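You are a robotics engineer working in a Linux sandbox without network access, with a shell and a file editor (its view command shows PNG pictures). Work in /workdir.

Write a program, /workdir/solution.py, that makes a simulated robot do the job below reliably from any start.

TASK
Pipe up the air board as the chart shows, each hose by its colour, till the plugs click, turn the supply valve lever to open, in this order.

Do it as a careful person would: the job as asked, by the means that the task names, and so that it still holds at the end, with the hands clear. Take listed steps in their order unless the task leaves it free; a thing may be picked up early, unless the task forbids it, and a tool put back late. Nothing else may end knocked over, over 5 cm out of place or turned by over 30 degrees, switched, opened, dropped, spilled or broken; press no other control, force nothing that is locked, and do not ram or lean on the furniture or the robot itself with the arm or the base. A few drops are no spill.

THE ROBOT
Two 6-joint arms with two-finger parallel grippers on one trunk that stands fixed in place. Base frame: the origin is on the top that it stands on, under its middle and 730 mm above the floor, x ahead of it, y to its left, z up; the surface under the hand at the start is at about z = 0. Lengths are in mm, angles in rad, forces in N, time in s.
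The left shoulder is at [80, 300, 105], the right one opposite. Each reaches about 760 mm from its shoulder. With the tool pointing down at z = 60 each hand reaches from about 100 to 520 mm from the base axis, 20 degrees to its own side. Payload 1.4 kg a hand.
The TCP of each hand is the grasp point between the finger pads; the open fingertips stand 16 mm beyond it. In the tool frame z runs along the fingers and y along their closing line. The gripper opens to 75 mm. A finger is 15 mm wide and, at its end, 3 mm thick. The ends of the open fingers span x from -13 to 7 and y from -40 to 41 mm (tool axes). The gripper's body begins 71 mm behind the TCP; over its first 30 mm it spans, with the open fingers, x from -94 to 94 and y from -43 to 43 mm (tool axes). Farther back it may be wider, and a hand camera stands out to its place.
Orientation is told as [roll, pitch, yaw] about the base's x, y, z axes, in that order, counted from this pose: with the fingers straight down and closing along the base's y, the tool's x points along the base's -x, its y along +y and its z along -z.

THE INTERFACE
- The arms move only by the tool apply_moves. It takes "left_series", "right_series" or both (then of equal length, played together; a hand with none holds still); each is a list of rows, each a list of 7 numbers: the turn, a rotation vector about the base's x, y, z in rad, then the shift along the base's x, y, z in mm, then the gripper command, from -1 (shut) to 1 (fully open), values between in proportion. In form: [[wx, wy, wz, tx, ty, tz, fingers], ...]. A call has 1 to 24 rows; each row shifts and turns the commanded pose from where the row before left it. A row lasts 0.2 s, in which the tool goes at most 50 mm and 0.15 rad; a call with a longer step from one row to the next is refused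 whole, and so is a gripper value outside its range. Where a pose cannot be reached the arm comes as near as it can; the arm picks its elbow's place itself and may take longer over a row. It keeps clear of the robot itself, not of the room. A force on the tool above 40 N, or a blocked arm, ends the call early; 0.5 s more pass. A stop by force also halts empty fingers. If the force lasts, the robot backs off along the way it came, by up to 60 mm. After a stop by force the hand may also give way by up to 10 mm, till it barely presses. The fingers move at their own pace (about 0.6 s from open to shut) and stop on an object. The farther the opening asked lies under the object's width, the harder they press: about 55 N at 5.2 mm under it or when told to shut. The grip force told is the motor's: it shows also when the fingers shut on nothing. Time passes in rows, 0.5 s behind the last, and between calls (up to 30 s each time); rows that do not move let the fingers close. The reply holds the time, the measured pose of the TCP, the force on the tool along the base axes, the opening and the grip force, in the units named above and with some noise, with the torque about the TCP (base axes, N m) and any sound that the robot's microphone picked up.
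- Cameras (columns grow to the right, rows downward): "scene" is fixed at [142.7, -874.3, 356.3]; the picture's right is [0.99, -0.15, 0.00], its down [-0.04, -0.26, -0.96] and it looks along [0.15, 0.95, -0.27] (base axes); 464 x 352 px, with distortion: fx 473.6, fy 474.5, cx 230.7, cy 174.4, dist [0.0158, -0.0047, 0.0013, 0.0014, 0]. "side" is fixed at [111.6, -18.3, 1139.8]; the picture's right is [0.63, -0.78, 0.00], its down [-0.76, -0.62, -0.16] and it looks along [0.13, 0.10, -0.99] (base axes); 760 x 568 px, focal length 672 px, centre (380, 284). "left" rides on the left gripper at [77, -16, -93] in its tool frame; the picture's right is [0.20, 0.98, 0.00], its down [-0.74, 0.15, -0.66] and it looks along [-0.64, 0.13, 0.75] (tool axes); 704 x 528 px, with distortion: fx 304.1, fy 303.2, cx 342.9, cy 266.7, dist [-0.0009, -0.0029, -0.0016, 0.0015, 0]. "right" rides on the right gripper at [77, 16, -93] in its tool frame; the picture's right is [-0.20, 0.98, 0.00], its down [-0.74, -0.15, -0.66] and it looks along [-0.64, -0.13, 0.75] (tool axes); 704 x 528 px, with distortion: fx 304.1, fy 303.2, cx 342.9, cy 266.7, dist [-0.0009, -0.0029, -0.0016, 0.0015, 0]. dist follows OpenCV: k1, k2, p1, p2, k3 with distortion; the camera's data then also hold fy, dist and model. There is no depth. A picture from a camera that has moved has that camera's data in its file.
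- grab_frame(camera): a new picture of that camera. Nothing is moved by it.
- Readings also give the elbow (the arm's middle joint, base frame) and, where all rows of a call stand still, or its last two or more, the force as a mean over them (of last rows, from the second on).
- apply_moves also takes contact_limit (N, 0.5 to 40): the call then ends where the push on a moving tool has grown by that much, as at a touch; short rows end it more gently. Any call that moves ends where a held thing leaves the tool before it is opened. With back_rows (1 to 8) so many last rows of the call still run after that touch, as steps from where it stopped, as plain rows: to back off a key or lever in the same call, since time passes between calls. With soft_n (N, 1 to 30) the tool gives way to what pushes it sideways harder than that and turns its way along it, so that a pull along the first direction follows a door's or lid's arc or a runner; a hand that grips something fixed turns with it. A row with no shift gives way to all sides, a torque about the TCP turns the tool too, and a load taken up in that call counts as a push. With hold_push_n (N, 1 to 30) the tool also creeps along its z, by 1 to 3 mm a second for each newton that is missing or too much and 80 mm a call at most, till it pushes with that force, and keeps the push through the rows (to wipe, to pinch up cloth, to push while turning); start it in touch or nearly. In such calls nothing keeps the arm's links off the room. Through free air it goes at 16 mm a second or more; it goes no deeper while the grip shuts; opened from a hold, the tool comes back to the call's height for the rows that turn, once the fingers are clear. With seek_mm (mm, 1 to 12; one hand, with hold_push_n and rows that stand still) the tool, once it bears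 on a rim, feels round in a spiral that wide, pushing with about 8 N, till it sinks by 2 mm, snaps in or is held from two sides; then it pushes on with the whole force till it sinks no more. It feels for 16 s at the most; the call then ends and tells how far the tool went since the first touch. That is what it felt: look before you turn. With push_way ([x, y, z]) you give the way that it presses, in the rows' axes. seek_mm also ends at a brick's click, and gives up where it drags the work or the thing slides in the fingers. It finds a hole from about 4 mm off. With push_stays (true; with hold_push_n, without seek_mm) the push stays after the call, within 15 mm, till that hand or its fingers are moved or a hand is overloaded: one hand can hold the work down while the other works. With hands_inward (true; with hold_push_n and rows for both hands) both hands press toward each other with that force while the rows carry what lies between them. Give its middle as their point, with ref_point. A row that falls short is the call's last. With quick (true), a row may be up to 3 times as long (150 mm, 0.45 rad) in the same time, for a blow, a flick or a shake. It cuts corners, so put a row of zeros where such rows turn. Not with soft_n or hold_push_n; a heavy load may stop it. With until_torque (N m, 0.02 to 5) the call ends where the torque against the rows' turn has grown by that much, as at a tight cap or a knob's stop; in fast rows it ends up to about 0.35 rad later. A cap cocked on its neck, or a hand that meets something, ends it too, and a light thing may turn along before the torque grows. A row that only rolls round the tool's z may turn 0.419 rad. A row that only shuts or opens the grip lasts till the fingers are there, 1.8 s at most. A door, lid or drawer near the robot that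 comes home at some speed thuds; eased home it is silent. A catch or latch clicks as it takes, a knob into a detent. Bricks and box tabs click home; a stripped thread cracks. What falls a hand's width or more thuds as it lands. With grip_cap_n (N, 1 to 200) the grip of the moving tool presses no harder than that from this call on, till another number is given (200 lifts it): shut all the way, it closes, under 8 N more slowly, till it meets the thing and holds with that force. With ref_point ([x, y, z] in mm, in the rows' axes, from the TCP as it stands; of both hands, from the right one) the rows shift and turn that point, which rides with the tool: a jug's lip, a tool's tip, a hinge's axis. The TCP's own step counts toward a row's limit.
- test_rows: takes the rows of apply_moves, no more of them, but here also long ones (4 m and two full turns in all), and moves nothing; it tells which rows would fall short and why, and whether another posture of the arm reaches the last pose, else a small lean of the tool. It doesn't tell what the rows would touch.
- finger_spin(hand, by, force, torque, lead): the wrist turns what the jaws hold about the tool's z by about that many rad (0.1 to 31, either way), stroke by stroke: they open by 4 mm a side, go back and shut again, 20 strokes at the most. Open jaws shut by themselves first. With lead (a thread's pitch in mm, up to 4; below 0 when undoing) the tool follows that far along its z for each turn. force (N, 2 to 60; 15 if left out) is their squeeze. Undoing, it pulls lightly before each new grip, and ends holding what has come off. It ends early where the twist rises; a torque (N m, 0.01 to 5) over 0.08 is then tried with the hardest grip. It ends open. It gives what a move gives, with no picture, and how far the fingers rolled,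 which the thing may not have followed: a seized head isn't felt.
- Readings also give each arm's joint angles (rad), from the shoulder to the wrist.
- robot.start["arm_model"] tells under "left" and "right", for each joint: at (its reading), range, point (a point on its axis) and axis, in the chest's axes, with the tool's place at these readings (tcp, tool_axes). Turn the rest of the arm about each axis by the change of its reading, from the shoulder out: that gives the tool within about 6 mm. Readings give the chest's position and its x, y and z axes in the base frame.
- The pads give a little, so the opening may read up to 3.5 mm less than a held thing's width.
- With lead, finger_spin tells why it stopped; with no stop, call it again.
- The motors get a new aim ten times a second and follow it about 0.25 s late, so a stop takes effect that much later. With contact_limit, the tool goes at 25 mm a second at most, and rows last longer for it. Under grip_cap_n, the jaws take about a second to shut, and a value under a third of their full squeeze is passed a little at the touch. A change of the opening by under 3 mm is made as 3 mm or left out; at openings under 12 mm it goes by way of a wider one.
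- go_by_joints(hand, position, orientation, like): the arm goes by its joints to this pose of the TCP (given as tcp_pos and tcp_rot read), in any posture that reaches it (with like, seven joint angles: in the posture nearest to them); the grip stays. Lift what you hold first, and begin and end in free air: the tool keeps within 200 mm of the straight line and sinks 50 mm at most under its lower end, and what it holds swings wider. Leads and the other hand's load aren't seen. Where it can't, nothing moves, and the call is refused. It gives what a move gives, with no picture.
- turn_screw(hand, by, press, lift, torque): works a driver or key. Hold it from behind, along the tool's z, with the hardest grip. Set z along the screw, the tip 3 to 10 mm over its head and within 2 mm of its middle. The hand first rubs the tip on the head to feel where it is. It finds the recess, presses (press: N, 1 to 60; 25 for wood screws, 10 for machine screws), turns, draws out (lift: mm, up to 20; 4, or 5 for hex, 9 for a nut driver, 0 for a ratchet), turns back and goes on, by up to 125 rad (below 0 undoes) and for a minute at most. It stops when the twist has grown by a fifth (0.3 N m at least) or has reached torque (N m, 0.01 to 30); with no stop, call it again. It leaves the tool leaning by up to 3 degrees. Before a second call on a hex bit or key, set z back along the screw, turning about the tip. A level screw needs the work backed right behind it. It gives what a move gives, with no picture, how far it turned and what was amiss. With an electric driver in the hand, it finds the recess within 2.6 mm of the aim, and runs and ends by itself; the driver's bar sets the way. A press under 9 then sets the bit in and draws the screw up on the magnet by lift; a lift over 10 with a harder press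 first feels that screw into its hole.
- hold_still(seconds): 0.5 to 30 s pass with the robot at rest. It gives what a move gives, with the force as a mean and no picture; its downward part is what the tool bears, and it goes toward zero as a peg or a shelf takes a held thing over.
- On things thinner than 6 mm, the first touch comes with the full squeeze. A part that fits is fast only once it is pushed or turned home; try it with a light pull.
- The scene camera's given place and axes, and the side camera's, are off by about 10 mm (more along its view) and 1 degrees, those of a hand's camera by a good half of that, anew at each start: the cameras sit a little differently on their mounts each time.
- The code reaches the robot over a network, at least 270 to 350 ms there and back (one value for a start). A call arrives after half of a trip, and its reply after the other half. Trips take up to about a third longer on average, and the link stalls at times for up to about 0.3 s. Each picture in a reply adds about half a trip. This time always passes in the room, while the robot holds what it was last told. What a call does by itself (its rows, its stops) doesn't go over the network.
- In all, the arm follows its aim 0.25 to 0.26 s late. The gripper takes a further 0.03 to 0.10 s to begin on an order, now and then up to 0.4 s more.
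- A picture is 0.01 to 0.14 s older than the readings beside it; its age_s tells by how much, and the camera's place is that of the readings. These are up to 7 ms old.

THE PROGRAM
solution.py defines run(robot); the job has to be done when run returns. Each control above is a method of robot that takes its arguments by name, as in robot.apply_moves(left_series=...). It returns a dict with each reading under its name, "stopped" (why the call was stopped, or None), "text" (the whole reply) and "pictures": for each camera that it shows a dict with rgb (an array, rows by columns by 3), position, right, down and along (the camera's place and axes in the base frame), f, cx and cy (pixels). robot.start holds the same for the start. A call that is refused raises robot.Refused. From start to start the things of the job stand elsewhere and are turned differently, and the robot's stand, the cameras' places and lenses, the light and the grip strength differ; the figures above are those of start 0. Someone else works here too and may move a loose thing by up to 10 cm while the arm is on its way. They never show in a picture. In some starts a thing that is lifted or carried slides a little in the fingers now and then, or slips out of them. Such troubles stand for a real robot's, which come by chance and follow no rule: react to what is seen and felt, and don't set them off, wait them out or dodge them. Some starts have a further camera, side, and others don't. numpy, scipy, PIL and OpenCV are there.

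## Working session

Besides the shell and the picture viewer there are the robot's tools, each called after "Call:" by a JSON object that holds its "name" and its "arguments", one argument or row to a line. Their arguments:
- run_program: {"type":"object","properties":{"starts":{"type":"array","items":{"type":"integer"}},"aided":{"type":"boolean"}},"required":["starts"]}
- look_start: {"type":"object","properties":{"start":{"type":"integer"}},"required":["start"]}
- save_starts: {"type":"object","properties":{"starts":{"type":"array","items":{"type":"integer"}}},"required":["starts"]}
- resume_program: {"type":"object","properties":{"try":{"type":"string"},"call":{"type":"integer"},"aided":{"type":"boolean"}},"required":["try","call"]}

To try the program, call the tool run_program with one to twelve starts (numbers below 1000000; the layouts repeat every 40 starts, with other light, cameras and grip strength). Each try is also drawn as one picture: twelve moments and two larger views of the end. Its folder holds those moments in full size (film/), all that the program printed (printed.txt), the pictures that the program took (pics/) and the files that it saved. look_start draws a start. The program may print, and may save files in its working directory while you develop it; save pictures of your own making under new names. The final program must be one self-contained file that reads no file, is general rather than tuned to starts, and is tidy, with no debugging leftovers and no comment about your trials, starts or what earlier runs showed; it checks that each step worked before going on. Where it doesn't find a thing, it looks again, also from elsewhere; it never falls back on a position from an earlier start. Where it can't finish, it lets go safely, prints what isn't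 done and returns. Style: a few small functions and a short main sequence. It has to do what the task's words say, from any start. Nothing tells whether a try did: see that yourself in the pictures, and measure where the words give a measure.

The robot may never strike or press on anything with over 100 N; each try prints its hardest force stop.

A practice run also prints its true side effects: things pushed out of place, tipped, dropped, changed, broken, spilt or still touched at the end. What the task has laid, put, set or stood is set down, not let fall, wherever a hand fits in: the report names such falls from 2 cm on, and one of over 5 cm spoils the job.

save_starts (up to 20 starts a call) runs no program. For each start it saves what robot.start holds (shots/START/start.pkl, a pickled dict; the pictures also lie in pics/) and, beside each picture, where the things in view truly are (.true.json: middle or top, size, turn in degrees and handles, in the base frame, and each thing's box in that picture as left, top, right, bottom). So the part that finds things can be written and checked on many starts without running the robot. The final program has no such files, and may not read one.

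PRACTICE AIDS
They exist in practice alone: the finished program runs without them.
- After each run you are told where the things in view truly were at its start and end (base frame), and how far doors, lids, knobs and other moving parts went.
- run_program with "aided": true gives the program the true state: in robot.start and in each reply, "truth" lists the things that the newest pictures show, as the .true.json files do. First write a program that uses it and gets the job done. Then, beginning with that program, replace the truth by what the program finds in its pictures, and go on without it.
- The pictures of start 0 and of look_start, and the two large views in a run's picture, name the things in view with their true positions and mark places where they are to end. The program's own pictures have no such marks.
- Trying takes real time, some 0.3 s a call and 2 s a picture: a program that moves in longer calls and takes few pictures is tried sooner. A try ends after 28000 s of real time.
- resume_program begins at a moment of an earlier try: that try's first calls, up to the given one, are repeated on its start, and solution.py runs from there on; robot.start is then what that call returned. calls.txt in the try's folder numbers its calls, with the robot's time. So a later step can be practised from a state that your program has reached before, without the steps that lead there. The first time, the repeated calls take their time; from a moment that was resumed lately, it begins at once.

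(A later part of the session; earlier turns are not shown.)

View /workdir/v/a.png

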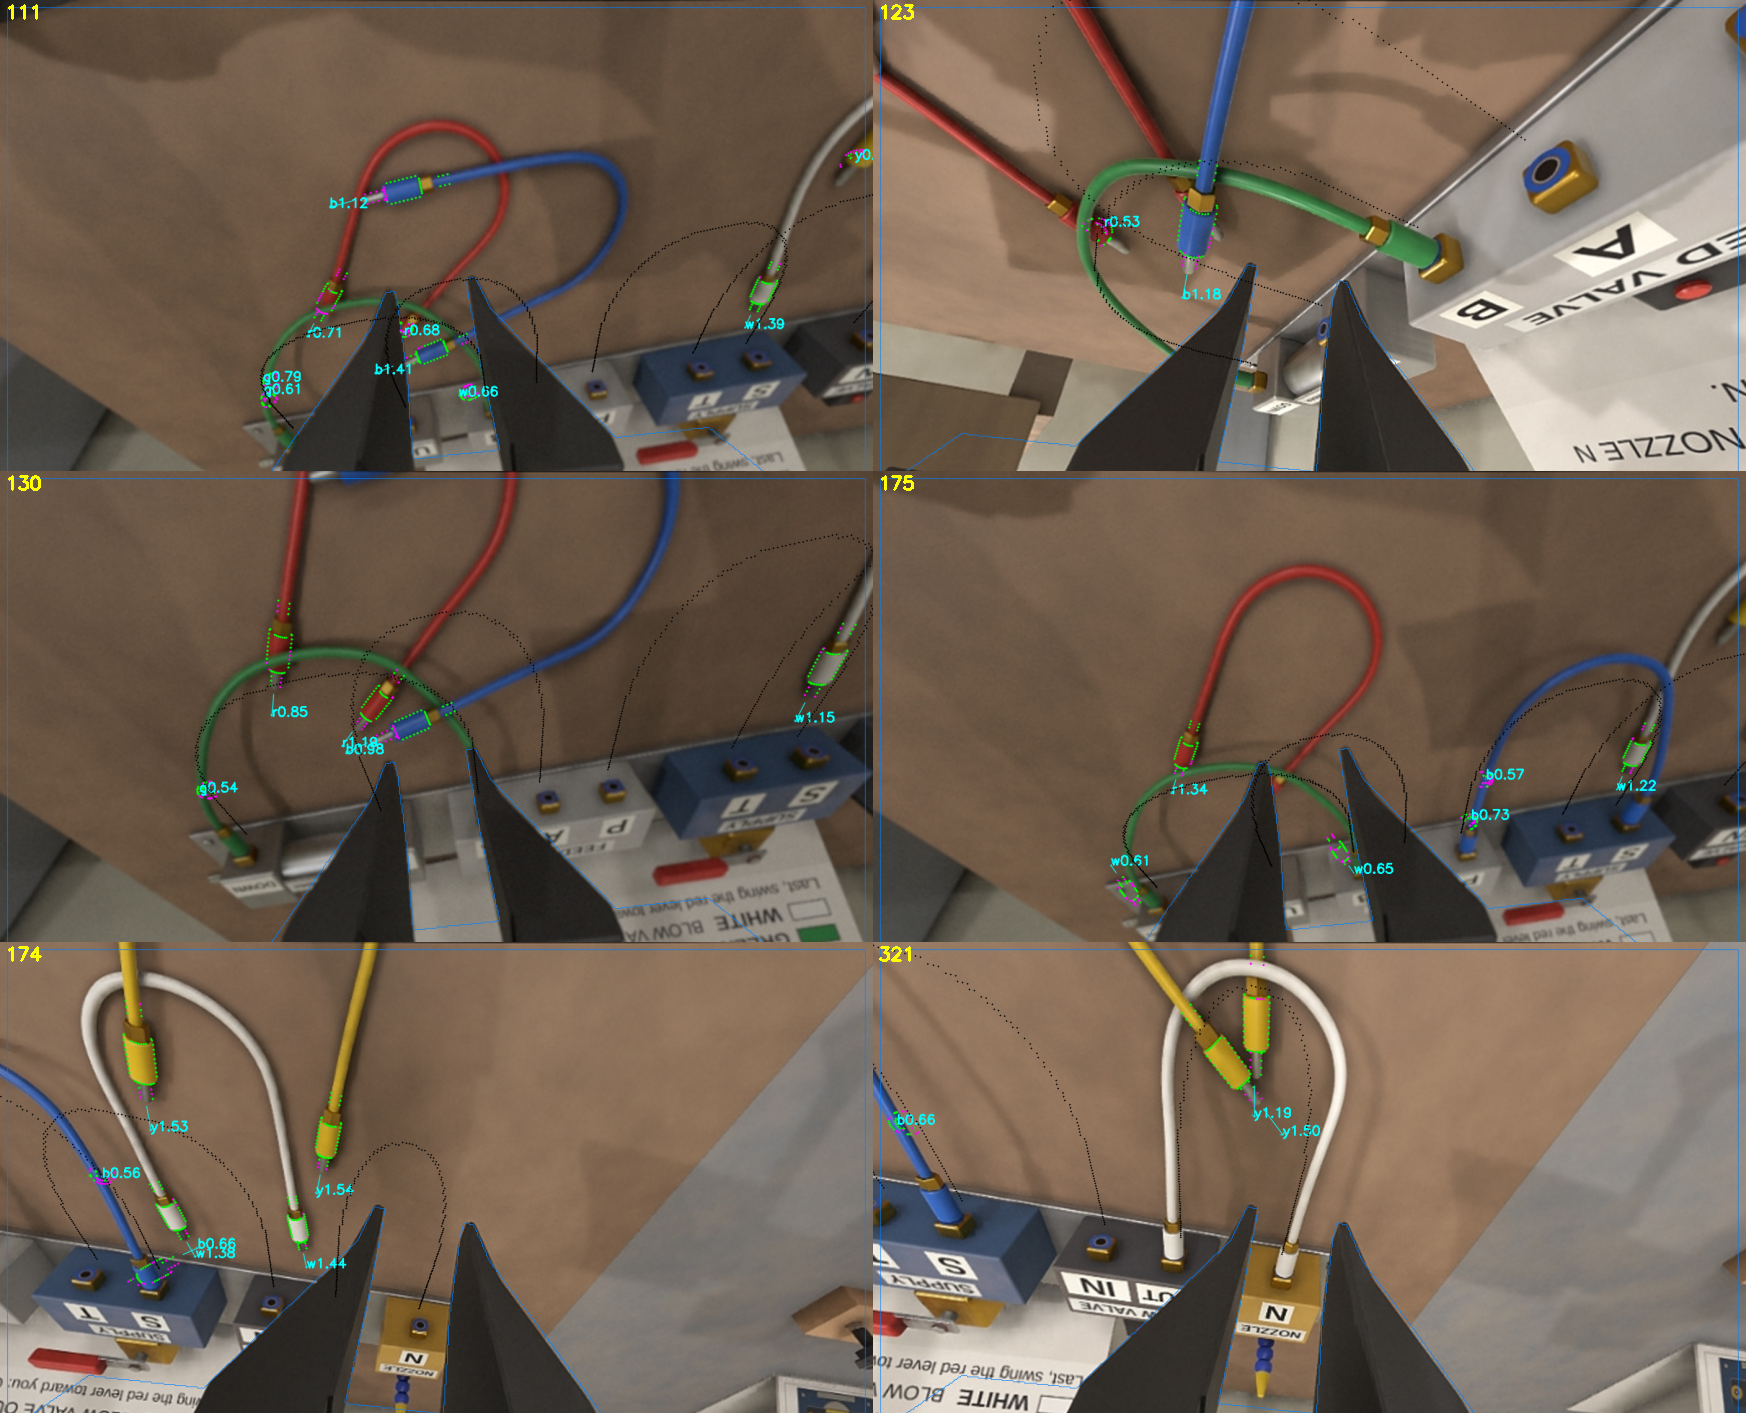

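```bash
cd /workdir && wc -l src.py && sed -n 1,420p src.py
```

```text
1023 src.py
"""Pipes up the air board by its chart, then opens the supply valve.

Positions are in the board's frame (mm): x = 0 at the port faces, y = 0 at the supply block's middle, z = 0 on the
table. The arms' readings are only roughly true, so every hand picture is matched to the board's outline to place the hand.
"""
from collections import namedtuple
from itertools import product

import cv2
import numpy as np
from scipy.spatial.transform import Rotation
import dev  #dbg

X, Y, Z = np.eye(3)
CHART = dict(green=("B", "DOWN"), blue=("S", "P"), red=("A", "UP"), white=("N", "OUT"), yellow=("IN", "T"))
ORDER = dict(green=0.0, white=0.2, yellow=0.4, blue=1.5, red=2.5)  # other things being equal, those that go farthest go first
PORTS = {name: np.array([0.0, y, 45.0]) for name, y in
         dict(N=250, OUT=170, IN=120, S=25, T=-25, P=-120, A=-170, B=-220, UP=-305, DOWN=-425).items()}
# White labels on the blocks: middle y, half width, front x, back x, height.
LABELS = ([(PORTS[name][1], 12.05, 15.35, 39.45, 64.3) for name in "NSTPAB"]
          + [(PORTS[name][1], 22.05, 15.35, 39.45, 64.3) for name in ("OUT", "IN")]
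          + [(PORTS[name][1], 22.1, 10.75, 39.2, 64.5) for name in ("UP", "DOWN")]
          + [(y, half, 45.75, 61.1, 64.3) for y, half in ((250, 28.1), (145, 49.1), (0, 31.6), (-170, 52.5))])
BLOCKS = ((250, 31.8), (145, 52.7), (0, 59.6), (-170, 77.9), (-305, 24.7), (-425, 24.7))
LEVER_PIVOT, LEVER_HANDLE = np.array([88.0, 0.0, 0.0]), np.array(list(product((-7, 7), (-80, -27), (76.5, 88.5))))
# A plug, measured along its axis from the middle of its sleeve.
SLEEVE_R, SLEEVE_HALF, STEM_R, STEM_END, NUT_END, GRIP_AT, HOME_DEPTH = 6.5, 11.5, 3.0, 27.5, -19.5, -6.0, 15.0
HOSE_LENGTH = 310.0
HUES = dict(red=(-25, 12, 0.42), brass=(30, 46, 0.5), yellow=(43, 75, 0.45), green=(90, 170, 0.3), blue=(200, 245, 0.42))
# For each colour: how the sleeve differs from what is round it, and from the brass nut.
TINTS = dict(red=((2, -1, -1), (2, -1, 0)), green=((-1, 2, -1), (-1, 2, 1)), blue=((-2, -1, 3), (-1, 0, 2)),
             yellow=((1, 1, -2), (1, 1, 0)), white=((1, 1, 1), (1, 1, 2)))
# Cross-sections of a finger, from its tip up: z, back x, front x, inner y, outer y.
FINGER = ((0, -2, 2, 0, 2.8), (-20, -23, 2.2, 0.6, 6), (-44, -45, 3.3, 2.6, 15), (-75, -70, 2.5, 3.5, 28))
TIP, NARROW = np.array([0.0, 0.0, 16.0]), 28.0
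LOOKOUTS = (((230, 130), (230, 350)), ((310, 130), (310, 370)), ((270, 20), (270, 240), (270, 470)))
JOINT_STIFFNESS = np.array([80e3, 80e3, 80e3, 10e3, 10e3, 10e3])
BACKLASH = np.array([0.004, 0.011, 0.006, 0.0065, 0.008, 0.009])
DRIFT = np.diag([0.02, 0.02, 0.02, 0.03, 0.03, 0.03, 3.0, 3.0, 2.0]) ** 2
BRIGHT, BLUISH, ANY = np.ones(3) / 3 ** 0.5, np.array([-1, 0, 1]) / 2 ** 0.5, np.zeros(3)

LYING, FREE = (5, 5, 1.5, 0.1, 0.07, 0.2), (12, 12, 12, 0.3, 0.3, 0.3)

Plug = namedtuple("Plug", "colour centre way score")
Edges = namedtuple("Edges", "point along inward signal weight ridge")


class GiveUp(Exception):
    pass


def unit(v):
    return v / (np.linalg.norm(v, axis=-1, keepdims=True) + 1e-9)


def turn(vector):
    return Rotation.from_rotvec(vector).as_matrix()


def turn_of(matrix):
    return Rotation.from_matrix(matrix).as_rotvec()


def tool_axes(roll=0.0, pitch=0.0, yaw=0.0):
    return Rotation.from_euler("xyz", [roll, pitch, yaw]).as_matrix() @ np.diag([-1.0, 1.0, -1.0])


def heading(way):
    return np.arctan2(way[1], way[0])


def level(yaw):
    return np.stack([np.cos(yaw), np.sin(yaw), np.zeros_like(yaw)], -1)


def frame(way, side=None):
    """Axes along a plug: ahead, to its left and up."""
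    side = unit(np.cross(Z, way)) if side is None else side
    return np.array([way, side, np.cross(way, side)]).T


def sample(image, uv):
    uv = np.clip(uv, -50, 5000).astype(np.float32)
    return cv2.remap(image, uv[..., 0], uv[..., 1], cv2.INTER_LINEAR)


# ---- Pictures ----

class View:
    """An undistorted picture with its camera's pose; `clear` marks the pixels that the hand doesn't hide."""

    def __init__(self, picture):
        self.focal = np.array([picture["f"], picture.get("fy", picture["f"])])
        self.centre = np.array([picture["cx"], picture["cy"]])
        lens = np.array([[self.focal[0], 0, self.centre[0]], [0, self.focal[1], self.centre[1]], [0, 0, 1]])
        self.rgb = cv2.undistort(picture["rgb"], lens, np.array(picture.get("dist", np.zeros(5)), float))
        self.image = cv2.GaussianBlur(self.rgb.astype(np.float32), (0, 0), 0.7)
        self.clear = np.zeros(self.rgb.shape[:2], np.uint8)
        self.clear[6:-6, 6:-6] = 1
        self.axes = Rotation.from_matrix(np.array([picture[k] for k in ("right", "down", "along")]).T).as_matrix()
        self.place = np.array(picture["position"], float)
        self.masks, self.placed = {}, False

    def project(self, points):
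        local = (points - self.place) @ self.axes
        return local[..., :2] / np.maximum(local[..., 2:], 1.0) * self.focal + self.centre

    def ray(self, uv):
        flat = (np.asarray(uv) - self.centre) / self.focal
        return unit(np.concatenate([flat, np.ones_like(flat[..., :1])], -1) @ self.axes.T)

    def read(self, mask, points):
        u, v = np.moveaxis(self.project(points).round().astype(int), -1, 0)
        u, v = np.clip(u, 0, mask.shape[1] - 1), np.clip(v, 0, mask.shape[0] - 1)
        return mask[v, u] * self.clear[v, u] * ((points - self.place) @ self.axes[:, 2] > 25)

    def sees(self, points):
        return self.read(self.clear, points) > 0

    def outline(self, corners):
        hull = cv2.convexHull(self.project(corners).round().astype(np.int32))
        return cv2.fillConvexPoly(np.zeros_like(self.clear), hull, 1)

    def sort_colours(self, white):
        hue, saturation, value = cv2.split(cv2.cvtColor((self.image / white).astype(np.float32), cv2.COLOR_RGB2HSV))
        hue = (hue + 60) % 360 - 60
        masks = {name: (hue > low) & (hue < high) & (saturation > least) & (value > 0.15) for name, (low, high, least) in HUES.items()}
        masks["white"] = (saturation < 0.13) & (value > 0.6)
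        masks["any"] = np.any(list(masks.values()), axis=0)
        self.masks = {name: mask.astype(np.uint8) for name, mask in masks.items()}

    def normals(self, edges):
        """For each edge point: its inward normal in the picture, and the pixels it moves along that per mm."""
        local = (edges.point - self.place) @ self.axes
        depth = np.maximum(local[:, 2], 1.0)[:, None, None]
        slope = np.concatenate([np.tile(np.eye(2), (len(local), 1, 1)), -local[:, :2, None] / depth], 2)
        slope = (slope / depth * self.focal[:, None]) @ self.axes.T
        normal = unit(np.einsum("nij,nj->ni", slope, edges.along)[:, ::-1] * [-1, 1])
        pull = np.einsum("ni,nij->nj", normal, slope)
        sign = np.sign((pull * edges.inward).sum(1))[:, None]
        return normal * sign, pull * sign

    def find_edges(self, edges, reach):
        """How far from each edge point the picture's nearest strong edge lies, within `reach` pixels."""
        normal, pull = self.normals(edges)
        steps = np.arange(-reach - 2, reach + 2.1, 0.5)
        profile = sample(self.image, self.project(edges.point)[:, None] + steps[None, :, None] * normal[:, None])
        rise = profile[:, 4:-2] - profile[:, 2:-4]
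        strength = np.where(edges.signal.any(1)[:, None], np.einsum("nkc,nc->nk", rise, edges.signal), np.linalg.norm(rise, axis=2))
        bump = (2 * profile[:, 3:-3] - profile[:, :-6] - profile[:, 6:]).mean(2)
        strength = np.where(edges.ridge[:, None] > 0, bump, strength)
        before, at, after = strength[:, :-2], strength[:, 1:-1], strength[:, 2:]
        steps = steps[4:-4]
        score = np.where((at >= before) & (at > after) & (at > 2.0), np.minimum(at, 25) * np.exp(-(steps / reach) ** 2), 0)
        pick = np.arange(len(score)), score.argmax(1)
        shift = steps[pick[1]] + 0.25 * (before[pick] - after[pick]) / np.minimum(before[pick] - 2 * at[pick] + after[pick], -1e-6)
        seen = self.sees(edges.point)
        return shift, pull, edges.weight * (seen & (score.max(1) > 0)), edges.weight * seen


def as_edges(items):
    return Edges(*(np.array(column, float) for column in zip(*items)))


def robust_step(slope, shift, weight, reach, stiffness, offset):
    step = np.zeros(slope.shape[1])
    for _ in range(6):
        w = weight / (1 + ((shift - slope @ step) / (reach / 4)) ** 2) ** 2 / (reach / 2) ** 2
        step = np.linalg.solve(slope.T @ (slope * w[:, None]) + stiffness, slope.T @ (w * shift) - stiffness @ offset)
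    return step


def find_fingertips(views, axes, place):
    """Rays to the two open fingertips in the tool frame, for a camera roughly at `axes`, `place` from their middle."""
    image = np.max([v.image.max(2) / np.median(v.image.max(2)) for v in views], axis=0)
    focal, centre, rays = views[0].focal, views[0].centre, []
    for side in (1, -1):
        local = (np.array([[2, side * 39, 0], [2, side * 43, -26]]) - place) @ axes
        tip, root = local[:, :2] / local[:, 2:] * focal + centre
        out = unit(tip - root)
        across = out[::-1] * [-1, 1]
        a, b = np.mgrid[-45:40:0.25, -45:45:0.25]
        patch = sample(image, tip + a[..., None] * out + b[..., None] * across)
        dark = patch < (np.percentile(patch[:20], 8) + np.median(patch[-60:])) / 2
        _, label = cv2.connectedComponents(cv2.morphologyEx(dark.astype(np.uint8), cv2.MORPH_OPEN, np.ones((9, 9))))
        finger = label == np.bincount(label[0], label[0] > 0).argmax()
        cap = finger & (a > a[finger].max() - 4)
        uv = tip + a[cap].mean() * out + b[cap].mean() * across
        rays.append(unit(axes @ np.r_[(uv - centre) / focal, 1]))
    return rays


# ---- The board in a picture ----

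def board_edges(plugged):
    items = []

    def line(a, b, inward, signal, count, weight=1.0, ridge=False):
        a, b = np.array(a, float), np.array(b, float)
        items.extend((a + (b - a) * (i + 1) / (count + 1), unit(b - a), inward, signal, weight, ridge) for i in range(count))

    for name, (radius, signal), angle in product(PORTS, ((7.05, BLUISH), (3.13, -BRIGHT)), np.arange(12) * np.pi / 6):
        out = np.cos(angle) * Y + np.sin(angle) * Z
        if name not in plugged:
            items.append((PORTS[name] + radius * out, np.cross(X, out), -out, signal, 0.7, False))
    for y, half, front, back, z in LABELS:
        for x, side in ((front, 1), (back, -1)):
            line((x, y - half, z), (x, y + half, z), side * X, BRIGHT, int(half / 2.5))
            line((front, y - side * half, z), (back, y - side * half, z), side * Y, BRIGHT, 4)
    for (y, half), side in product(BLOCKS, (1, -1)):
        line((13.4, y - side * half, 8), (13.4, y - side * half, 60), side * Y, ANY, 6, 0.3)
    line((11.5, -480, 6.8), (11.5, 295, 6.8), X, BRIGHT, 80, 0.3, True)
    return as_edges(items)


def rough_align(view, edges, reach, rolls, dollies):
    """Turns the view's camera to where the edges best meet the picture's; returns how well they do."""
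    image = cv2.GaussianBlur(view.image, (0, 0), 1.5)
    rise_u, rise_v = (cv2.Sobel(image, -1, *order) / 8 * view.clear[..., None] for order in ((1, 0), (0, 1)))
    shifts = np.mgrid[-reach:reach + 1:2, -reach:reach + 1:2].reshape(2, -1).T
    axes, place, best = view.axes, view.place, (0.0, view.axes, view.place)
    for roll, dolly in product(rolls, dollies):
        view.axes, view.place = axes @ turn(roll * Z), place + dolly * axes[:, 2]
        use = view.sees(edges.point) & (edges.weight > 0.5)
        if use.sum() < 10:
            continue
        uv, normal = view.project(edges.point[use]), view.normals(edges)[0][use]
        spots = uv[:, None] + shifts[None]
        rise = sample(rise_u, spots) * normal[:, 0, None, None] + sample(rise_v, spots) * normal[:, 1, None, None]
        score = np.clip(np.einsum("nkc,nc->nk", rise, edges.signal[use]), -6, 6).sum(0)
        if score.max() > best[0]:
            swing = np.cross(view.ray(uv.mean(0) + shifts[score.argmax()]), view.ray(uv.mean(0)))
            best = score.max(), turn(swing) @ view.axes, view.place
    _, view.axes, view.place = best
    return best[0]


def place_camera(view, edges, wide):
    """Moves the view's camera to its true pose; returns the weight of the edges met, or 0 and leaves it be."""
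    axes, place = view.axes, view.place
    if wide:
        rough_align(view, edges, 46, np.radians(np.arange(-6, 7, 2)), (-12, 0, 12))
    else:
        rough_align(view, edges, 14, np.radians((-1.5, 0, 1.5)), (0,))
    stiffness = np.diag(np.repeat((0.06, 12) if wide else (0.025, 4), 3) ** -2.0)
    for reach in (8, 8, 6, 4, 3, 2, 2) if wide else (6, 4, 3, 2, 2):
        shift, pull, found, seen = view.find_edges(edges, reach)
        slope = np.c_[np.cross(pull, edges.point - view.place), -pull]
        step = robust_step(slope, shift, found, reach, stiffness, np.r_[turn_of(view.axes @ axes.T), view.place - place])
        view.axes, view.place = turn(step[:3]) @ view.axes, view.place + step[3:]
    met = found[np.abs(shift - slope @ step) < 0.8].sum()
    view.score = met, seen.sum()  #dbg
    if met > (45 if wide else 25) and met > 0.6 * seen.sum():
        return met
    view.axes, view.place = axes, place
    return 0


def label_white(view, edges):
    use = view.sees(edges.point) & (edges.weight == 1)
    return np.percentile(sample(view.image, view.project(edges.point + 1.8 * edges.inward)[use][None])[0], 70, axis=0)


def lever_angle(view):
    """How far the red handle has swung toward the robot (rad), or None if it isn't seen."""
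    angles = np.radians(np.arange(-6.0, 97))
    shapes = [view.outline(LEVER_PIVOT + LEVER_HANDLE @ turn(angle * Z)) * view.clear for angle in angles]
    red = np.array([cv2.countNonZero(shape * view.masks["red"]) for shape in shapes])
    area = np.array([cv2.countNonZero(shape) for shape in shapes])
    best = np.argmax(2 * red - area)
    return angles[best] if red[best] > max(0.7 * area[best], 80) else None


# ---- Plugs in a picture ----

def plug_edges(plug, eye):
    """Points on the plug's outline as seen from `eye`, each with the change of colour to expect across it."""
    centre, way, (tint, paint), items = plug.centre, plug.way, unit(np.array(TINTS[plug.colour], float)), []
    up = eye - centre - way * ((eye - centre) @ way)
    distance, up = np.linalg.norm(up), unit(up)
    side = np.cross(way, up)

    def slant(s):
        return (centre + s * way - eye) @ way / distance

    def flank(radius, places, signal, weight):
        for sign in (1, -1):
            out = sign * side * np.sqrt(1 - (radius / distance) ** 2) + up * radius / distance
            items.extend((centre + s * way + radius * out, way, -out, signal, weight, False) for s in places)

    def rim(radius, s, angles, inward, signal, weight):
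        for angle in angles:
            out = np.cos(angle) * up + np.sin(angle) * side
            items.append((centre + s * way + radius * out, np.cross(way, out), inward, signal, weight, False))

    hidden = (SLEEVE_R - STEM_R) * max(slant(SLEEVE_HALF), 0)
    flank(SLEEVE_R, np.linspace(-9.5, 9.5, 8), ANY, 1.0)
    flank(STEM_R, np.linspace(min(SLEEVE_HALF + hidden + 1.5, 23), 25, 4), ANY, 0.5)
    flank(3.0, np.linspace(-30, -24, 3), ANY, 0.3)
    for sign in (1, -1):
        away = sign * slant(sign * SLEEVE_HALF) > -0.1
        rim(SLEEVE_R - 0.2, sign * SLEEVE_HALF, np.linspace(-0.8, 0.8, 9) if away else (1.7, 1.9, -1.7, -1.9), -sign * way, tint, 1.0)
    if slant(-SLEEVE_HALF) > 0.1:
        rim(5.0, -SLEEVE_HALF, np.linspace(-0.7, 0.7, 7), way, paint, 1.0)
    return as_edges([item for item in items if item[0][0] < 0 or item[0][2] < 20])


def fit_plug(views, plug, axes, spread):
    """Fits the plug's outline; `spread` is how far it may shift (mm) and turn (rad) along `axes`. Scores the edges met."""
    axes = np.kron(np.eye(2), axes)
    stiffness, offset = axes @ np.diag(np.array(spread) ** -2.0) @ axes.T, np.zeros(6)
    for reach in (5, 4, 3, 2, 2):
        outlines = [plug_edges(plug, view.place) for view in views]
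        shift, pull, found, seen = map(np.concatenate, zip(*(view.find_edges(edges, reach) for view, edges in zip(views, outlines))))
        slope = np.c_[pull, np.cross(np.concatenate([edges.point for edges in outlines]) - plug.centre, pull)]
        step = robust_step(slope, shift, found, reach, stiffness, offset)
        plug, offset = plug._replace(centre=plug.centre + step[:3], way=turn(step[3:]) @ plug.way), offset + step
    return plug._replace(score=found[np.abs(shift - slope @ step) < 1.0].sum() / max(seen.sum(), 10))


def colour_score(view, colour, centres, ways):
    """How much each pose looks like a plug: a filled sleeve, bare around it, then nut and hose. 1.6 at best."""
    along = ((view.place - centres) * ways).sum(-1, keepdims=True)
    up = view.place - centres - along * ways
    ahead = centres + (SLEEVE_HALF + 3 + SLEEVE_R * np.abs(along) / np.linalg.norm(up, axis=-1, keepdims=True)) * ways
    up = unit(up)
    side = np.cross(ways, up)

    def share(name, bases, lengths, widths):
        return np.mean([view.read(view.masks[name], bases + s * ways + t * side) for s, t in product(lengths, widths)], axis=0)

    return (share(colour, centres, (-9, -4.5, 0, 4.5, 9), (-4.5, 0, 4.5)) + 0.3 * share(colour, centres, (-25, -30, -35), (0,))
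            + 0.3 * share("brass", centres + 3.5 * up, (-17.5, -15), (-1.5, 1.5)) - 0.5 * share(colour, centres, (-8, 0, 8), (-10, 10))
            - 0.4 * share(colour, ahead, (0,), (-4.5, 0, 4.5)) - 0.2 * share(colour, centres, (-26,), (-7, 7)))


def find_plugs(view, colour):
    """The loose plugs of this colour in front of the board, best first. They may lie on the table or hang in the air."""
    mask = cv2.morphologyEx(view.masks[colour], cv2.MORPH_CLOSE, np.ones((5, 5))) * view.clear
    thickness = cv2.distanceTransform(mask, cv2.DIST_L2, 3)
    v, u = np.nonzero((thickness > 1.5) & (thickness >= cv2.dilate(thickness, np.ones((3, 3))) - 0.6))
    rays, poses, plugs = view.ray(np.c_[u, v].astype(float)), [], []
    for height, tilt in ((SLEEVE_R, 0), (25, 0), (45, 0), (20, -0.6), (45, -0.6)):
        distance = (height - view.place[2]) / np.minimum(rays[:, 2], -1e-3)
        spots, radius = view.place + rays * distance[:, None], thickness[v, u] * distance / view.focal[0]
        spots = spots[(spots[:, 0] < 5 - height / 2) & (np.abs(spots[:, 1] + 100) < 480) & (distance < 480) & (radius > 3.8) & (radius < 11)]
        spots = spots[np.unique((spots / 2).round(), axis=0, return_index=True)[1]]
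        ways = level(np.arange(36) * np.pi / 18) * np.cos(tilt) + Z * np.sin(tilt)
        scores = colour_score(view, colour, spots[:, None], ways[None]) - 0.1 * (height > SLEEVE_R)
        poses += [(row.max(), spot, ways[row.argmax()]) for row, spot in zip(scores, spots) if row.max() > 1.0]
    poses.sort(key=lambda pose: -pose[0])
    while poses:
        (score, spot, way), ray = poses[0], unit(poses[0][1] - view.place)
        lying = fit_plug([view], Plug(colour, spot + ray * (SLEEVE_R - spot[2]) / ray[2], unit(way * [1, 1, 0]), 0), np.eye(3), LYING)
        plug = lying if lying.score > 0.85 else fit_plug([view], Plug(colour, spot, way, 0), np.eye(3), FREE)
        plug = plug if plug.score > lying.score + 0.12 and plug.centre[2] > 10 else lying
        whole = view.sees(plug.centre + np.outer((-28, 0, 20), plug.way)).all()
        plugs.append(plug._replace(score=score * plug.score * (1.0 if whole else 0.7)))
        body = view.outline(plug.centre + np.array(list(product((-18, 18), (-6, 6), (-6, 6)))) @ frame(plug.way).T)
        poses = [pose for pose in poses[1:] if not view.read(body, pose[1][None])[0]]
    return sorted((plug for plug in plugs if plug.score > 0.5), key=lambda plug: -plug.score)


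def plug_in_port(view, port):
    """The plug of the right colour that sticks in this port, or None."""
    colour = next(colour for colour, ports in CHART.items() if port in ports)
    guesses = (Plug(colour, PORTS[port] + (depth - STEM_END) * X, X, 0) for depth in (15, 11, 7, 3))
    plug = max((fit_plug([view], guess, np.eye(3), (3, 0.7, 0.5, 0.1, 0.03, 0.06)) for guess in guesses), key=lambda plug: plug.score)
    filled = view.read(view.masks[colour], plug.centre + np.array(list(product((-8, -4, 0, 4), (-4, 0, 4), (3,))))).mean()
    return plug if plug.score > 0.5 and filled > (0.2 if colour == "white" else 0.5) else None


def stem_end(plug):
    return plug.centre + STEM_END * plug.way


# ---- The arms ----

class Chain:
    """An arm's joints, from the robot's model of it."""

    def __init__(self, model, chest):
        self.used = [i for i, (low, high) in enumerate(model["range"]) if high > low]
        self.at, self.range, points, hinges = (np.array(model[key])[self.used] for key in ("at", "range", "point", "axis"))
        self.points, self.hinges, self.tcp = points + chest, unit(hinges), np.array(model["tcp"]) + chest
        self.axes = Rotation.from_matrix(np.array(model["tool_axes"]).T).as_matrix()

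    def pose(self, angles):
        """The TCP, the tool's axes, and how they turn and shift with each joint."""
        swing, shift, points, hinges = np.eye(3), np.zeros(3), [], []
        for point, hinge, own in zip(self.points, self.hinges, turn(self.hinges * (angles - self.at)[:, None])):
            points.append(swing @ point + shift)
            hinges.append(swing @ hinge)
            swing, shift = swing @ own, shift + swing @ (point - own @ point)
        tcp = swing @ self.tcp + shift
        return tcp, swing @ self.axes, np.c_[hinges, np.cross(hinges, tcp - points)].T

    def solve(self, tcp, axes, angles):
        """The joint angles, found from `angles`, that come nearest to this pose, and whether they reach it."""
        scale = np.repeat([200.0, 1.0], 3)
        for _ in range(20):
            at, own, slope = self.pose(angles)
            error, slope = np.r_[turn_of(axes @ own.T), tcp - at] * scale, slope * scale[:, None]
            if np.abs(error).max() < 0.05:
                return angles, True
            step = np.linalg.solve(slope.T @ slope + 30 * np.eye(6), slope.T @ error)
            angles = angles + step * min(1, 0.5 / np.abs(step).max())
        return angles, False

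    def after(self, angles, steps):
        tcp, axes, _ = self.pose(angles)
        for step in steps:
            tcp, axes = tcp + step[3:], turn(step[:3]) @ axes
        return self.solve(tcp, axes, angles)[0]


class Arm:
    """One arm with its camera. `tip` (between the fingertips) and `axes` are its best known pose in the board's frame."""

    def __init__(self, robot, name, plugged):
```

```bash
cd /workdir && sed -n 420,720p src.py
```

```text
    def __init__(self, robot, name, plugged):
        self.robot, self.name, self.plugged, self.side = robot, name, plugged, 1 if name == "left" else -1
        self.chain = Chain(robot.start["arm_model"][name], np.array(robot.start["chest position"]))
        self.reply, self.opening, self.white, self.clicked = robot.start, 75.0, np.full(3, 220.0), False
        self.held = None  # the held plug, in the tool's axes from the tip
        self.offsets = np.zeros(9)  # what the six joints' readings are off by, then the board's place
        self.lead = np.zeros(6)  # how far each joint's aim runs ahead of it, held back by friction
        self.update()
        view = View(robot.start["pictures"][name])
        self.camera_axes, self.camera_place = self.axes.T @ view.axes, self.axes.T @ (view.place - self.tip)

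    def read(self, what):
        return np.array(self.reply[f"{self.name}_{what}"])

    def update(self):
        self.angles = self.read("joint angles")[self.chain.used]
        self.slope = np.c_[self.chain.pose(self.angles)[2], np.r_[np.zeros((3, 3)), -np.eye(3)]]
        self.error = self.slope @ self.offsets
        self.axes = turn(self.error[:3]) @ tool_axes(*self.read("tcp_rot"))
        self.tip = self.read("tcp_pos") + self.error[3:] + self.axes @ TIP

    def rows(self, steps):
        return {self.name + "_series": [[*map(float, step), 2 * self.opening / 75 - 1] for step in steps]}

    def send(self, steps):
        counts = [int(max(np.linalg.norm(step[:3]) / 0.148, np.linalg.norm(step[3:]) / 49)) + 1 for step in steps]
        steps = [step / count for step, count in zip(steps, counts) for _ in range(count)]
        for first in range(0, len(steps), 24):
            aimed = self.chain.after(self.angles, steps[first:first + 24])
            self.reply = self.robot.apply_moves(**self.rows(steps[first:first + 24]))
            self.clicked |= any(sound in str(self.reply.get("heard")) for sound in ("snap", "click"))
            before = self.angles
            self.update()
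            lead = np.where(np.abs(self.angles - before) > 0.06, self.angles - before, self.lead + aimed - self.angles)
            self.lead = np.clip(lead, -BACKLASH, BACKLASH)
            dev.sent(self, steps)  #dbg
            if self.reply["stopped"]:
                self.lead = np.zeros(6)
                break

    def steps(self, poses):
        poses = [(self.tip, self.axes), *poses]
        return [np.r_[turn_of(b @ a.T), q - p - (b - a) @ TIP] for (p, a), (q, b) in zip(poses, poses[1:])]

    def move(self, tip, axes=None, pace=40.0):
        """Goes straight to the pose, taking up each joint's backlash on the way."""
        step = self.steps([(tip, self.axes if axes is None else axes)])[0]
        goal = self.chain.after(self.angles, [step])
        lead = np.where(np.abs(goal - self.angles) > 0.0015, np.sign(goal - self.angles) * BACKLASH, self.lead)
        extra = self.chain.pose(goal)[2] @ lead - self.slope[:, :6] @ self.lead
        count = int(max(np.linalg.norm(step[3:]) / pace, np.linalg.norm(step[:3]) / 0.12)) + 1
        self.send([step / count + extra] + [step / count] * (count - 1) + [np.zeros(6)])
        dev.say('       aim miss', self.tip - tip)  #dbg

    def travel(self, tip, axes):
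        """Goes up clear of the hoses, then across."""
        if self.tip[2] < 70:
            self.move(np.r_[self.tip[:2], 95.0], pace=25)
        self.move(tip, axes)

    def suits(self, tip, axes):
        """Whether the joints reach the pose with some room to spare."""
        angles, found = self.chain.solve(tip - axes @ TIP - self.error[3:], turn(-self.error[:3]) @ axes, self.chain.at)
        return found and np.all((angles > self.chain.range[:, 0] + 0.08) & (angles < self.chain.range[:, 1] - 0.08))

    def reaches(self, poses):
        return all(self.suits(*pose) for pose in poses) and "every row is in reach" in self.robot.test_rows(**self.rows(self.steps(poses)))

    def set_opening(self, opening):
        self.opening = opening
        self.send([np.zeros(6)] * 2)

    def press(self, way, force):
        """Pushes along `way` with up to this force and eases off. The joints are soft, so each is aimed ahead by what it will give."""
        rise = np.r_[np.linspace(0, min(force, 12), 5), np.linspace(12, force, max(int((force - 12) / 7.5 + 1.99), 1))[1:]]
        give = self.slope[3:, :6].T @ way / JOINT_STIFFNESS
        poses = [self.chain.pose(self.angles + give * push) for push in (*rise, force, *rise[::-1], 0)]
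        self.send([np.r_[turn_of(b[1] @ a[1].T), b[0] - a[0]] for a, b in zip(poses, poses[1:])])

    def shoot(self):
        answer = self.robot.grab_frame(camera=self.name)
        view = View(answer["pictures"][self.name])
        dev.log(self, view, answer)  #dbg
        return self.mount(view)

    def mount(self, view):
        """Gives the view the pose that the camera is thought to have, and masks the hand in it."""
        view.axes, view.place = self.axes @ self.camera_axes, self.tip + self.axes @ self.camera_place
        half = self.read("width") / 2 + (0.8 if self.read("finger_force") > 10 else 0)
        parts = [[(x, y, z) for x, z in ((-40, -72), (4, -72), (14, -92)) for y in (-58, 58)]]
        for side in (1, -1):
            rings = [[(x, side * (half + y), z) for x, y in ((back, inner), (front, inner), (front, outer), (back / 2, outer))]
                     for z, back, front, inner, outer in FINGER]
            parts += [a + b for a, b in zip(rings, rings[1:])]
        for part in parts:
            view.clear[view.outline(self.tip + np.array(part) @ self.axes.T) > 0] = 0
        return view

    def look(self, rough=False):
        """Takes a picture and, where it shows the board, corrects the arm's pose by it. After a long way the pose is only rough."""
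        view, edges = self.shoot(), board_edges(self.plugged)
        view.placed = bool(place_camera(view, edges, wide=False) or rough and place_camera(view, edges, wide=True))
        if view.placed:
            axes = view.axes @ self.camera_axes.T
            miss = self.steps([(view.place - axes @ self.camera_place, axes)])[0]
            self.offsets += DRIFT @ self.slope.T @ np.linalg.solve(self.slope @ DRIFT @ self.slope.T, miss)
            self.update()
            view.miss = miss  #dbg
        view.sort_colours(self.white)
        dev.looked(self, view)  #dbg
        return view

    def go_to_lookout(self, x=230.0, y=350.0):
        """Goes to a place on the arm's own side, given in the base frame; by default where it is out of the other arm's way."""
        self.travel(np.array([x, self.side * y, 135.0]) - self.offsets[6:], tool_axes(pitch=-0.12))

    def calibrate(self, views):
        a, b = find_fingertips(views, self.camera_axes, self.camera_place)
        far = np.linalg.lstsq(np.c_[a, -b], 78.0 * Y, rcond=None)[0]
        self.camera_place = np.array([2.0, 0, -0.5]) - (a * far[0] + b * far[1]) / 2


def search_board(view, ahead):
    """Tries places for the board along a line this far ahead of the robot; returns the one that fits the view, or None."""
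    axes, place, edges = view.axes, view.place, board_edges(())

    def aim(origin):
        view.axes, view.place = axes, place - origin
        return view

    guesses = [np.array([ahead, y, 0.0]) for y in range(-70, 340, 40)]
    guesses.sort(key=lambda origin: -rough_align(aim(origin), Edges(*(part[::3] for part in edges)), 46, (-0.07, 0, 0.07), (0,)))
    for origin in guesses[:4]:
        if place_camera(aim(origin), edges, wide=True) > 100:
            return place - view.place
    aim(0)
    return None


def find_board(arm):
    """Finds the fingertips and the board in the arm's camera, and the colour that white has in it."""
    views = [View(arm.robot.start["pictures"][arm.name])]
    arm.go_to_lookout(260, 330)
    views.append(arm.shoot())
    for lookout, distances in (((310, 130), (430,)), ((330, 60), (430, 400, 460)), ((300, 220), (430, 400, 460, 370, 490))):
        arm.go_to_lookout(*lookout)
        views.append(arm.shoot())
        arm.calibrate(views)
        view = views[-1]
        view.clear[6:-6, 6:-6] = 1
        for ahead in distances:
            origin = search_board(arm.mount(view), ahead)
            if origin is not None:
                arm.offsets[6:8], arm.white = origin[:2], label_white(view, board_edges(()))
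                arm.update()
                if arm.look(rough=True).placed:
                    dev.note('board', arm.name, arm.offsets[6:], np.degrees(arm.offsets[:6]), arm.camera_place, arm.white)  #dbg
                    arm.opening = NARROW
                    return arm.go_to_lookout()
                arm.offsets[:] = 0
                arm.update()
    raise GiveUp("the air board wasn't found")


# ---- Handling a plug ----

def hold_for(plug, pitch, at=GRIP_AT, backward=False):
    """How the plug is to lie in the hand: gripped this far along it, with the fingers pitched so."""
    axes = tool_axes(pitch=pitch, yaw=np.pi * backward)
    return plug._replace(centre=np.array([-at, 0, SLEEVE_R - 0.3]) @ axes, way=X @ axes)


def hand_pose(plug, hold, above=0.0):
    """The hand's pose that has the plug in this hold, or this far above that."""
    axes = frame(plug.way) @ frame(hold.way, -np.sign(hold.way[0]) * Y).T
    return plug.centre - axes @ hold.centre + above * Z, axes


def before_port(plug, mouth, gap):
    return plug._replace(centre=mouth - (STEM_END + gap) * X, way=X)


def holds(arm):
    return 4.0 < arm.read("width") < 14.5


def let_go(arm):
    arm.set_opening(NARROW - 6)
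    arm.held = None
    arm.move(np.r_[arm.tip[:2] - 8 * unit(arm.axes[:2, 2]), max(arm.tip[2] + 45, 85)], pace=20)
    arm.opening = NARROW


def locate(arm, plug, hold):
    """Looks at the plug from beside and from above, and returns its pose and the views, or None if it is gone."""
    tip, axes = hand_pose(plug, hold, 65)
    aside = [tip + 50 * side * axes[:, 1] for side in np.array([1, -1]) * np.sign(axes[:, 1] @ (arm.tip - tip))]
    arm.travel(next((place for place in aside if arm.reaches([(place, axes), (tip, axes)])), tip), axes)
    views = [arm.look(rough=True)]
    near = [other for other in find_plugs(views[0], plug.colour) if np.linalg.norm(other.centre - plug.centre) < 45]
    dev.plugs(views[0], near, 'near')  #dbg
    plug = min(near, key=lambda other: np.linalg.norm(other.centre - plug.centre) - 20 * other.way @ plug.way - 20 * other.score, default=None)
    if plug is None:
        return None, views
    arm.move(*hand_pose(plug, hold, 42), pace=20)
    views.append(arm.look())
    ray = unit(plug.centre - views[0].place)
    fits = [fit_plug(views, plug._replace(centre=plug.centre + step * ray), np.eye(3), FREE) for step in (0, -7, 7, -15, 15, -24)]
    return max(fits, key=lambda fit: fit.score), views


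def refit(views, plug):
    """Fits the plug anew; if it is down on the table, that tells its height better than the pictures do."""
    if plug.centre[2] < 9 and abs(plug.way[2]) < 0.2:
        plug = fit_plug(views, plug._replace(centre=np.r_[plug.centre[:2], SLEEVE_R + 10 * abs(plug.way[2])]), np.eye(3), (5, 5, 0.3, 0.1, 0.1, 0.2))
    else:
        plug = fit_plug(views, plug, np.eye(3), (5, 5, 3, 0.1, 0.1, 0.2))
    dev.plugs(views[-1], [plug], 'over')  #dbg
    return plug


def finger_lanes(view, plug, hold):
    """How far left and right of the plug the fingers come down between whatever lies beside it."""
    lanes, widths = [], np.arange(9.0, 26)
    for side in (1, -1):
        spots = np.array([[(s - hold.centre @ hold.way, side * t, 0) for s in range(-6, 10, 2)] for t in widths])
        taken = view.read(view.masks["any"], plug.centre + spots @ frame(plug.way).T).sum(1) > 1
        lanes.append(np.clip((widths[np.argmax(taken)] + 3) / 2, 7.5, 13.0) if taken.any() else 13.0)
    return lanes


def pick(arm, plug, hold):
    """Takes the plug in about this hold and lifts it a little."""
    plug, views = locate(arm, plug, hold)
    dev.plugs(views[-1], [plug] if plug else [], 'two')  #dbg
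    if plug is None or plug.score < 0.4:
        return False
    plug = refit(views, plug)
    left, right = finger_lanes(views[-1], plug, hold)
    arm.opening, shift = left + right, (left - right) / 2 * frame(plug.way)[:, 1]
    for _ in range(3):
        tip, axes = hand_pose(plug, hold, 17)
        arm.move(tip + shift, axes, pace=15)
        view = arm.look()
        plug = refit([views[0], view] if view.placed == views[0].placed else [view], plug)
        tip, axes = hand_pose(plug, hold)
        if np.linalg.norm((tip + shift - arm.tip)[:2]) < 2.0:
            break
    if plug.score < 0.4:
        return False
    arm.move(tip + shift, axes, pace=6)
    dev.say('  lanes', left, right, 'down', arm.tip - tip - shift)  #dbg
    if arm.tip[2] - tip[2] < 4.5:
        arm.set_opening(0.0)
        arm.held = plug._replace(centre=(plug.centre - arm.tip) @ arm.axes * [1, 0, 1], way=unit(plug.way @ arm.axes * [1, 0, 1]))
        dev.say('  held', arm.held.centre, 100 * arm.held.way, 'width', float(arm.read("width")))  #dbg
    if holds(arm):
        arm.move(arm.tip + 30 * Z, pace=10)
    if not holds(arm):
        let_go(arm)
    return arm.held is not None


def see_held(arm, rough=False):
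    """Takes a picture, follows any slide of the plug in the fingers, and returns the plug's pose."""
    view, axes = arm.look(rough), arm.axes @ frame(arm.held.way, Y)
    guess = arm.held._replace(centre=arm.tip + arm.axes @ arm.held.centre, way=arm.axes @ arm.held.way)
    plug = fit_plug([view], guess, axes, (1, 0.5, 0.1, 0.1, 0.1 if rough else 0.015, 0.02))
    if plug.score < 0.8:
        slid = (fit_plug([view], guess._replace(centre=guess.centre + s * guess.way), axes, (4, 0.7, 0.2, 0.1, 0.15, 0.05)) for s in (0, -4, 4, -9, 9))
        plug = max([plug, *(fit._replace(score=fit.score - 0.12) for fit in slid)], key=lambda fit: fit.score)
    arm.held = plug._replace(centre=(plug.centre - arm.tip) @ arm.axes * [1, 0, 1], way=unit(plug.way @ arm.axes * [1, 0, 1]))
    dev.plugs(view, [plug], 'held')  #dbg
    dev.say('      in hand', arm.held.centre, 100 * arm.held.way, 'stem', stem_end(plug))  #dbg
    return plug


def carry_path(plug, goal, hold):
    """The hand's poses for taking a plug over the other hoses: the farther it goes, the higher."""
    height = min(max(60, plug.centre[2] + 20) + np.linalg.norm(goal.centre - plug.centre) / 4, 125)
    ends = (end._replace(centre=np.r_[min(end.centre[0], -55), end.centre[1], height], way=unit(end.way * [1, 1, 0])) for end in (plug, goal))
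    return [hand_pose(end, hold) for end in ends]


def carry(arm, goal):
    plug = arm.held._replace(centre=arm.tip + arm.axes @ arm.held.centre - 30 * Z, way=arm.axes @ arm.held.way)
    for pose in carry_path(plug, goal, arm.held):
        if holds(arm):
            arm.move(*pose, pace=22)
    return holds(arm)


def set_down(arm, spot):
    for above, pace in ((14, 15), (0, 5)):
        if holds(arm):
            arm.move(*hand_pose(spot, arm.held, above), pace=pace)
            if above:
                arm.look(rough=True)
    let_go(arm)
```

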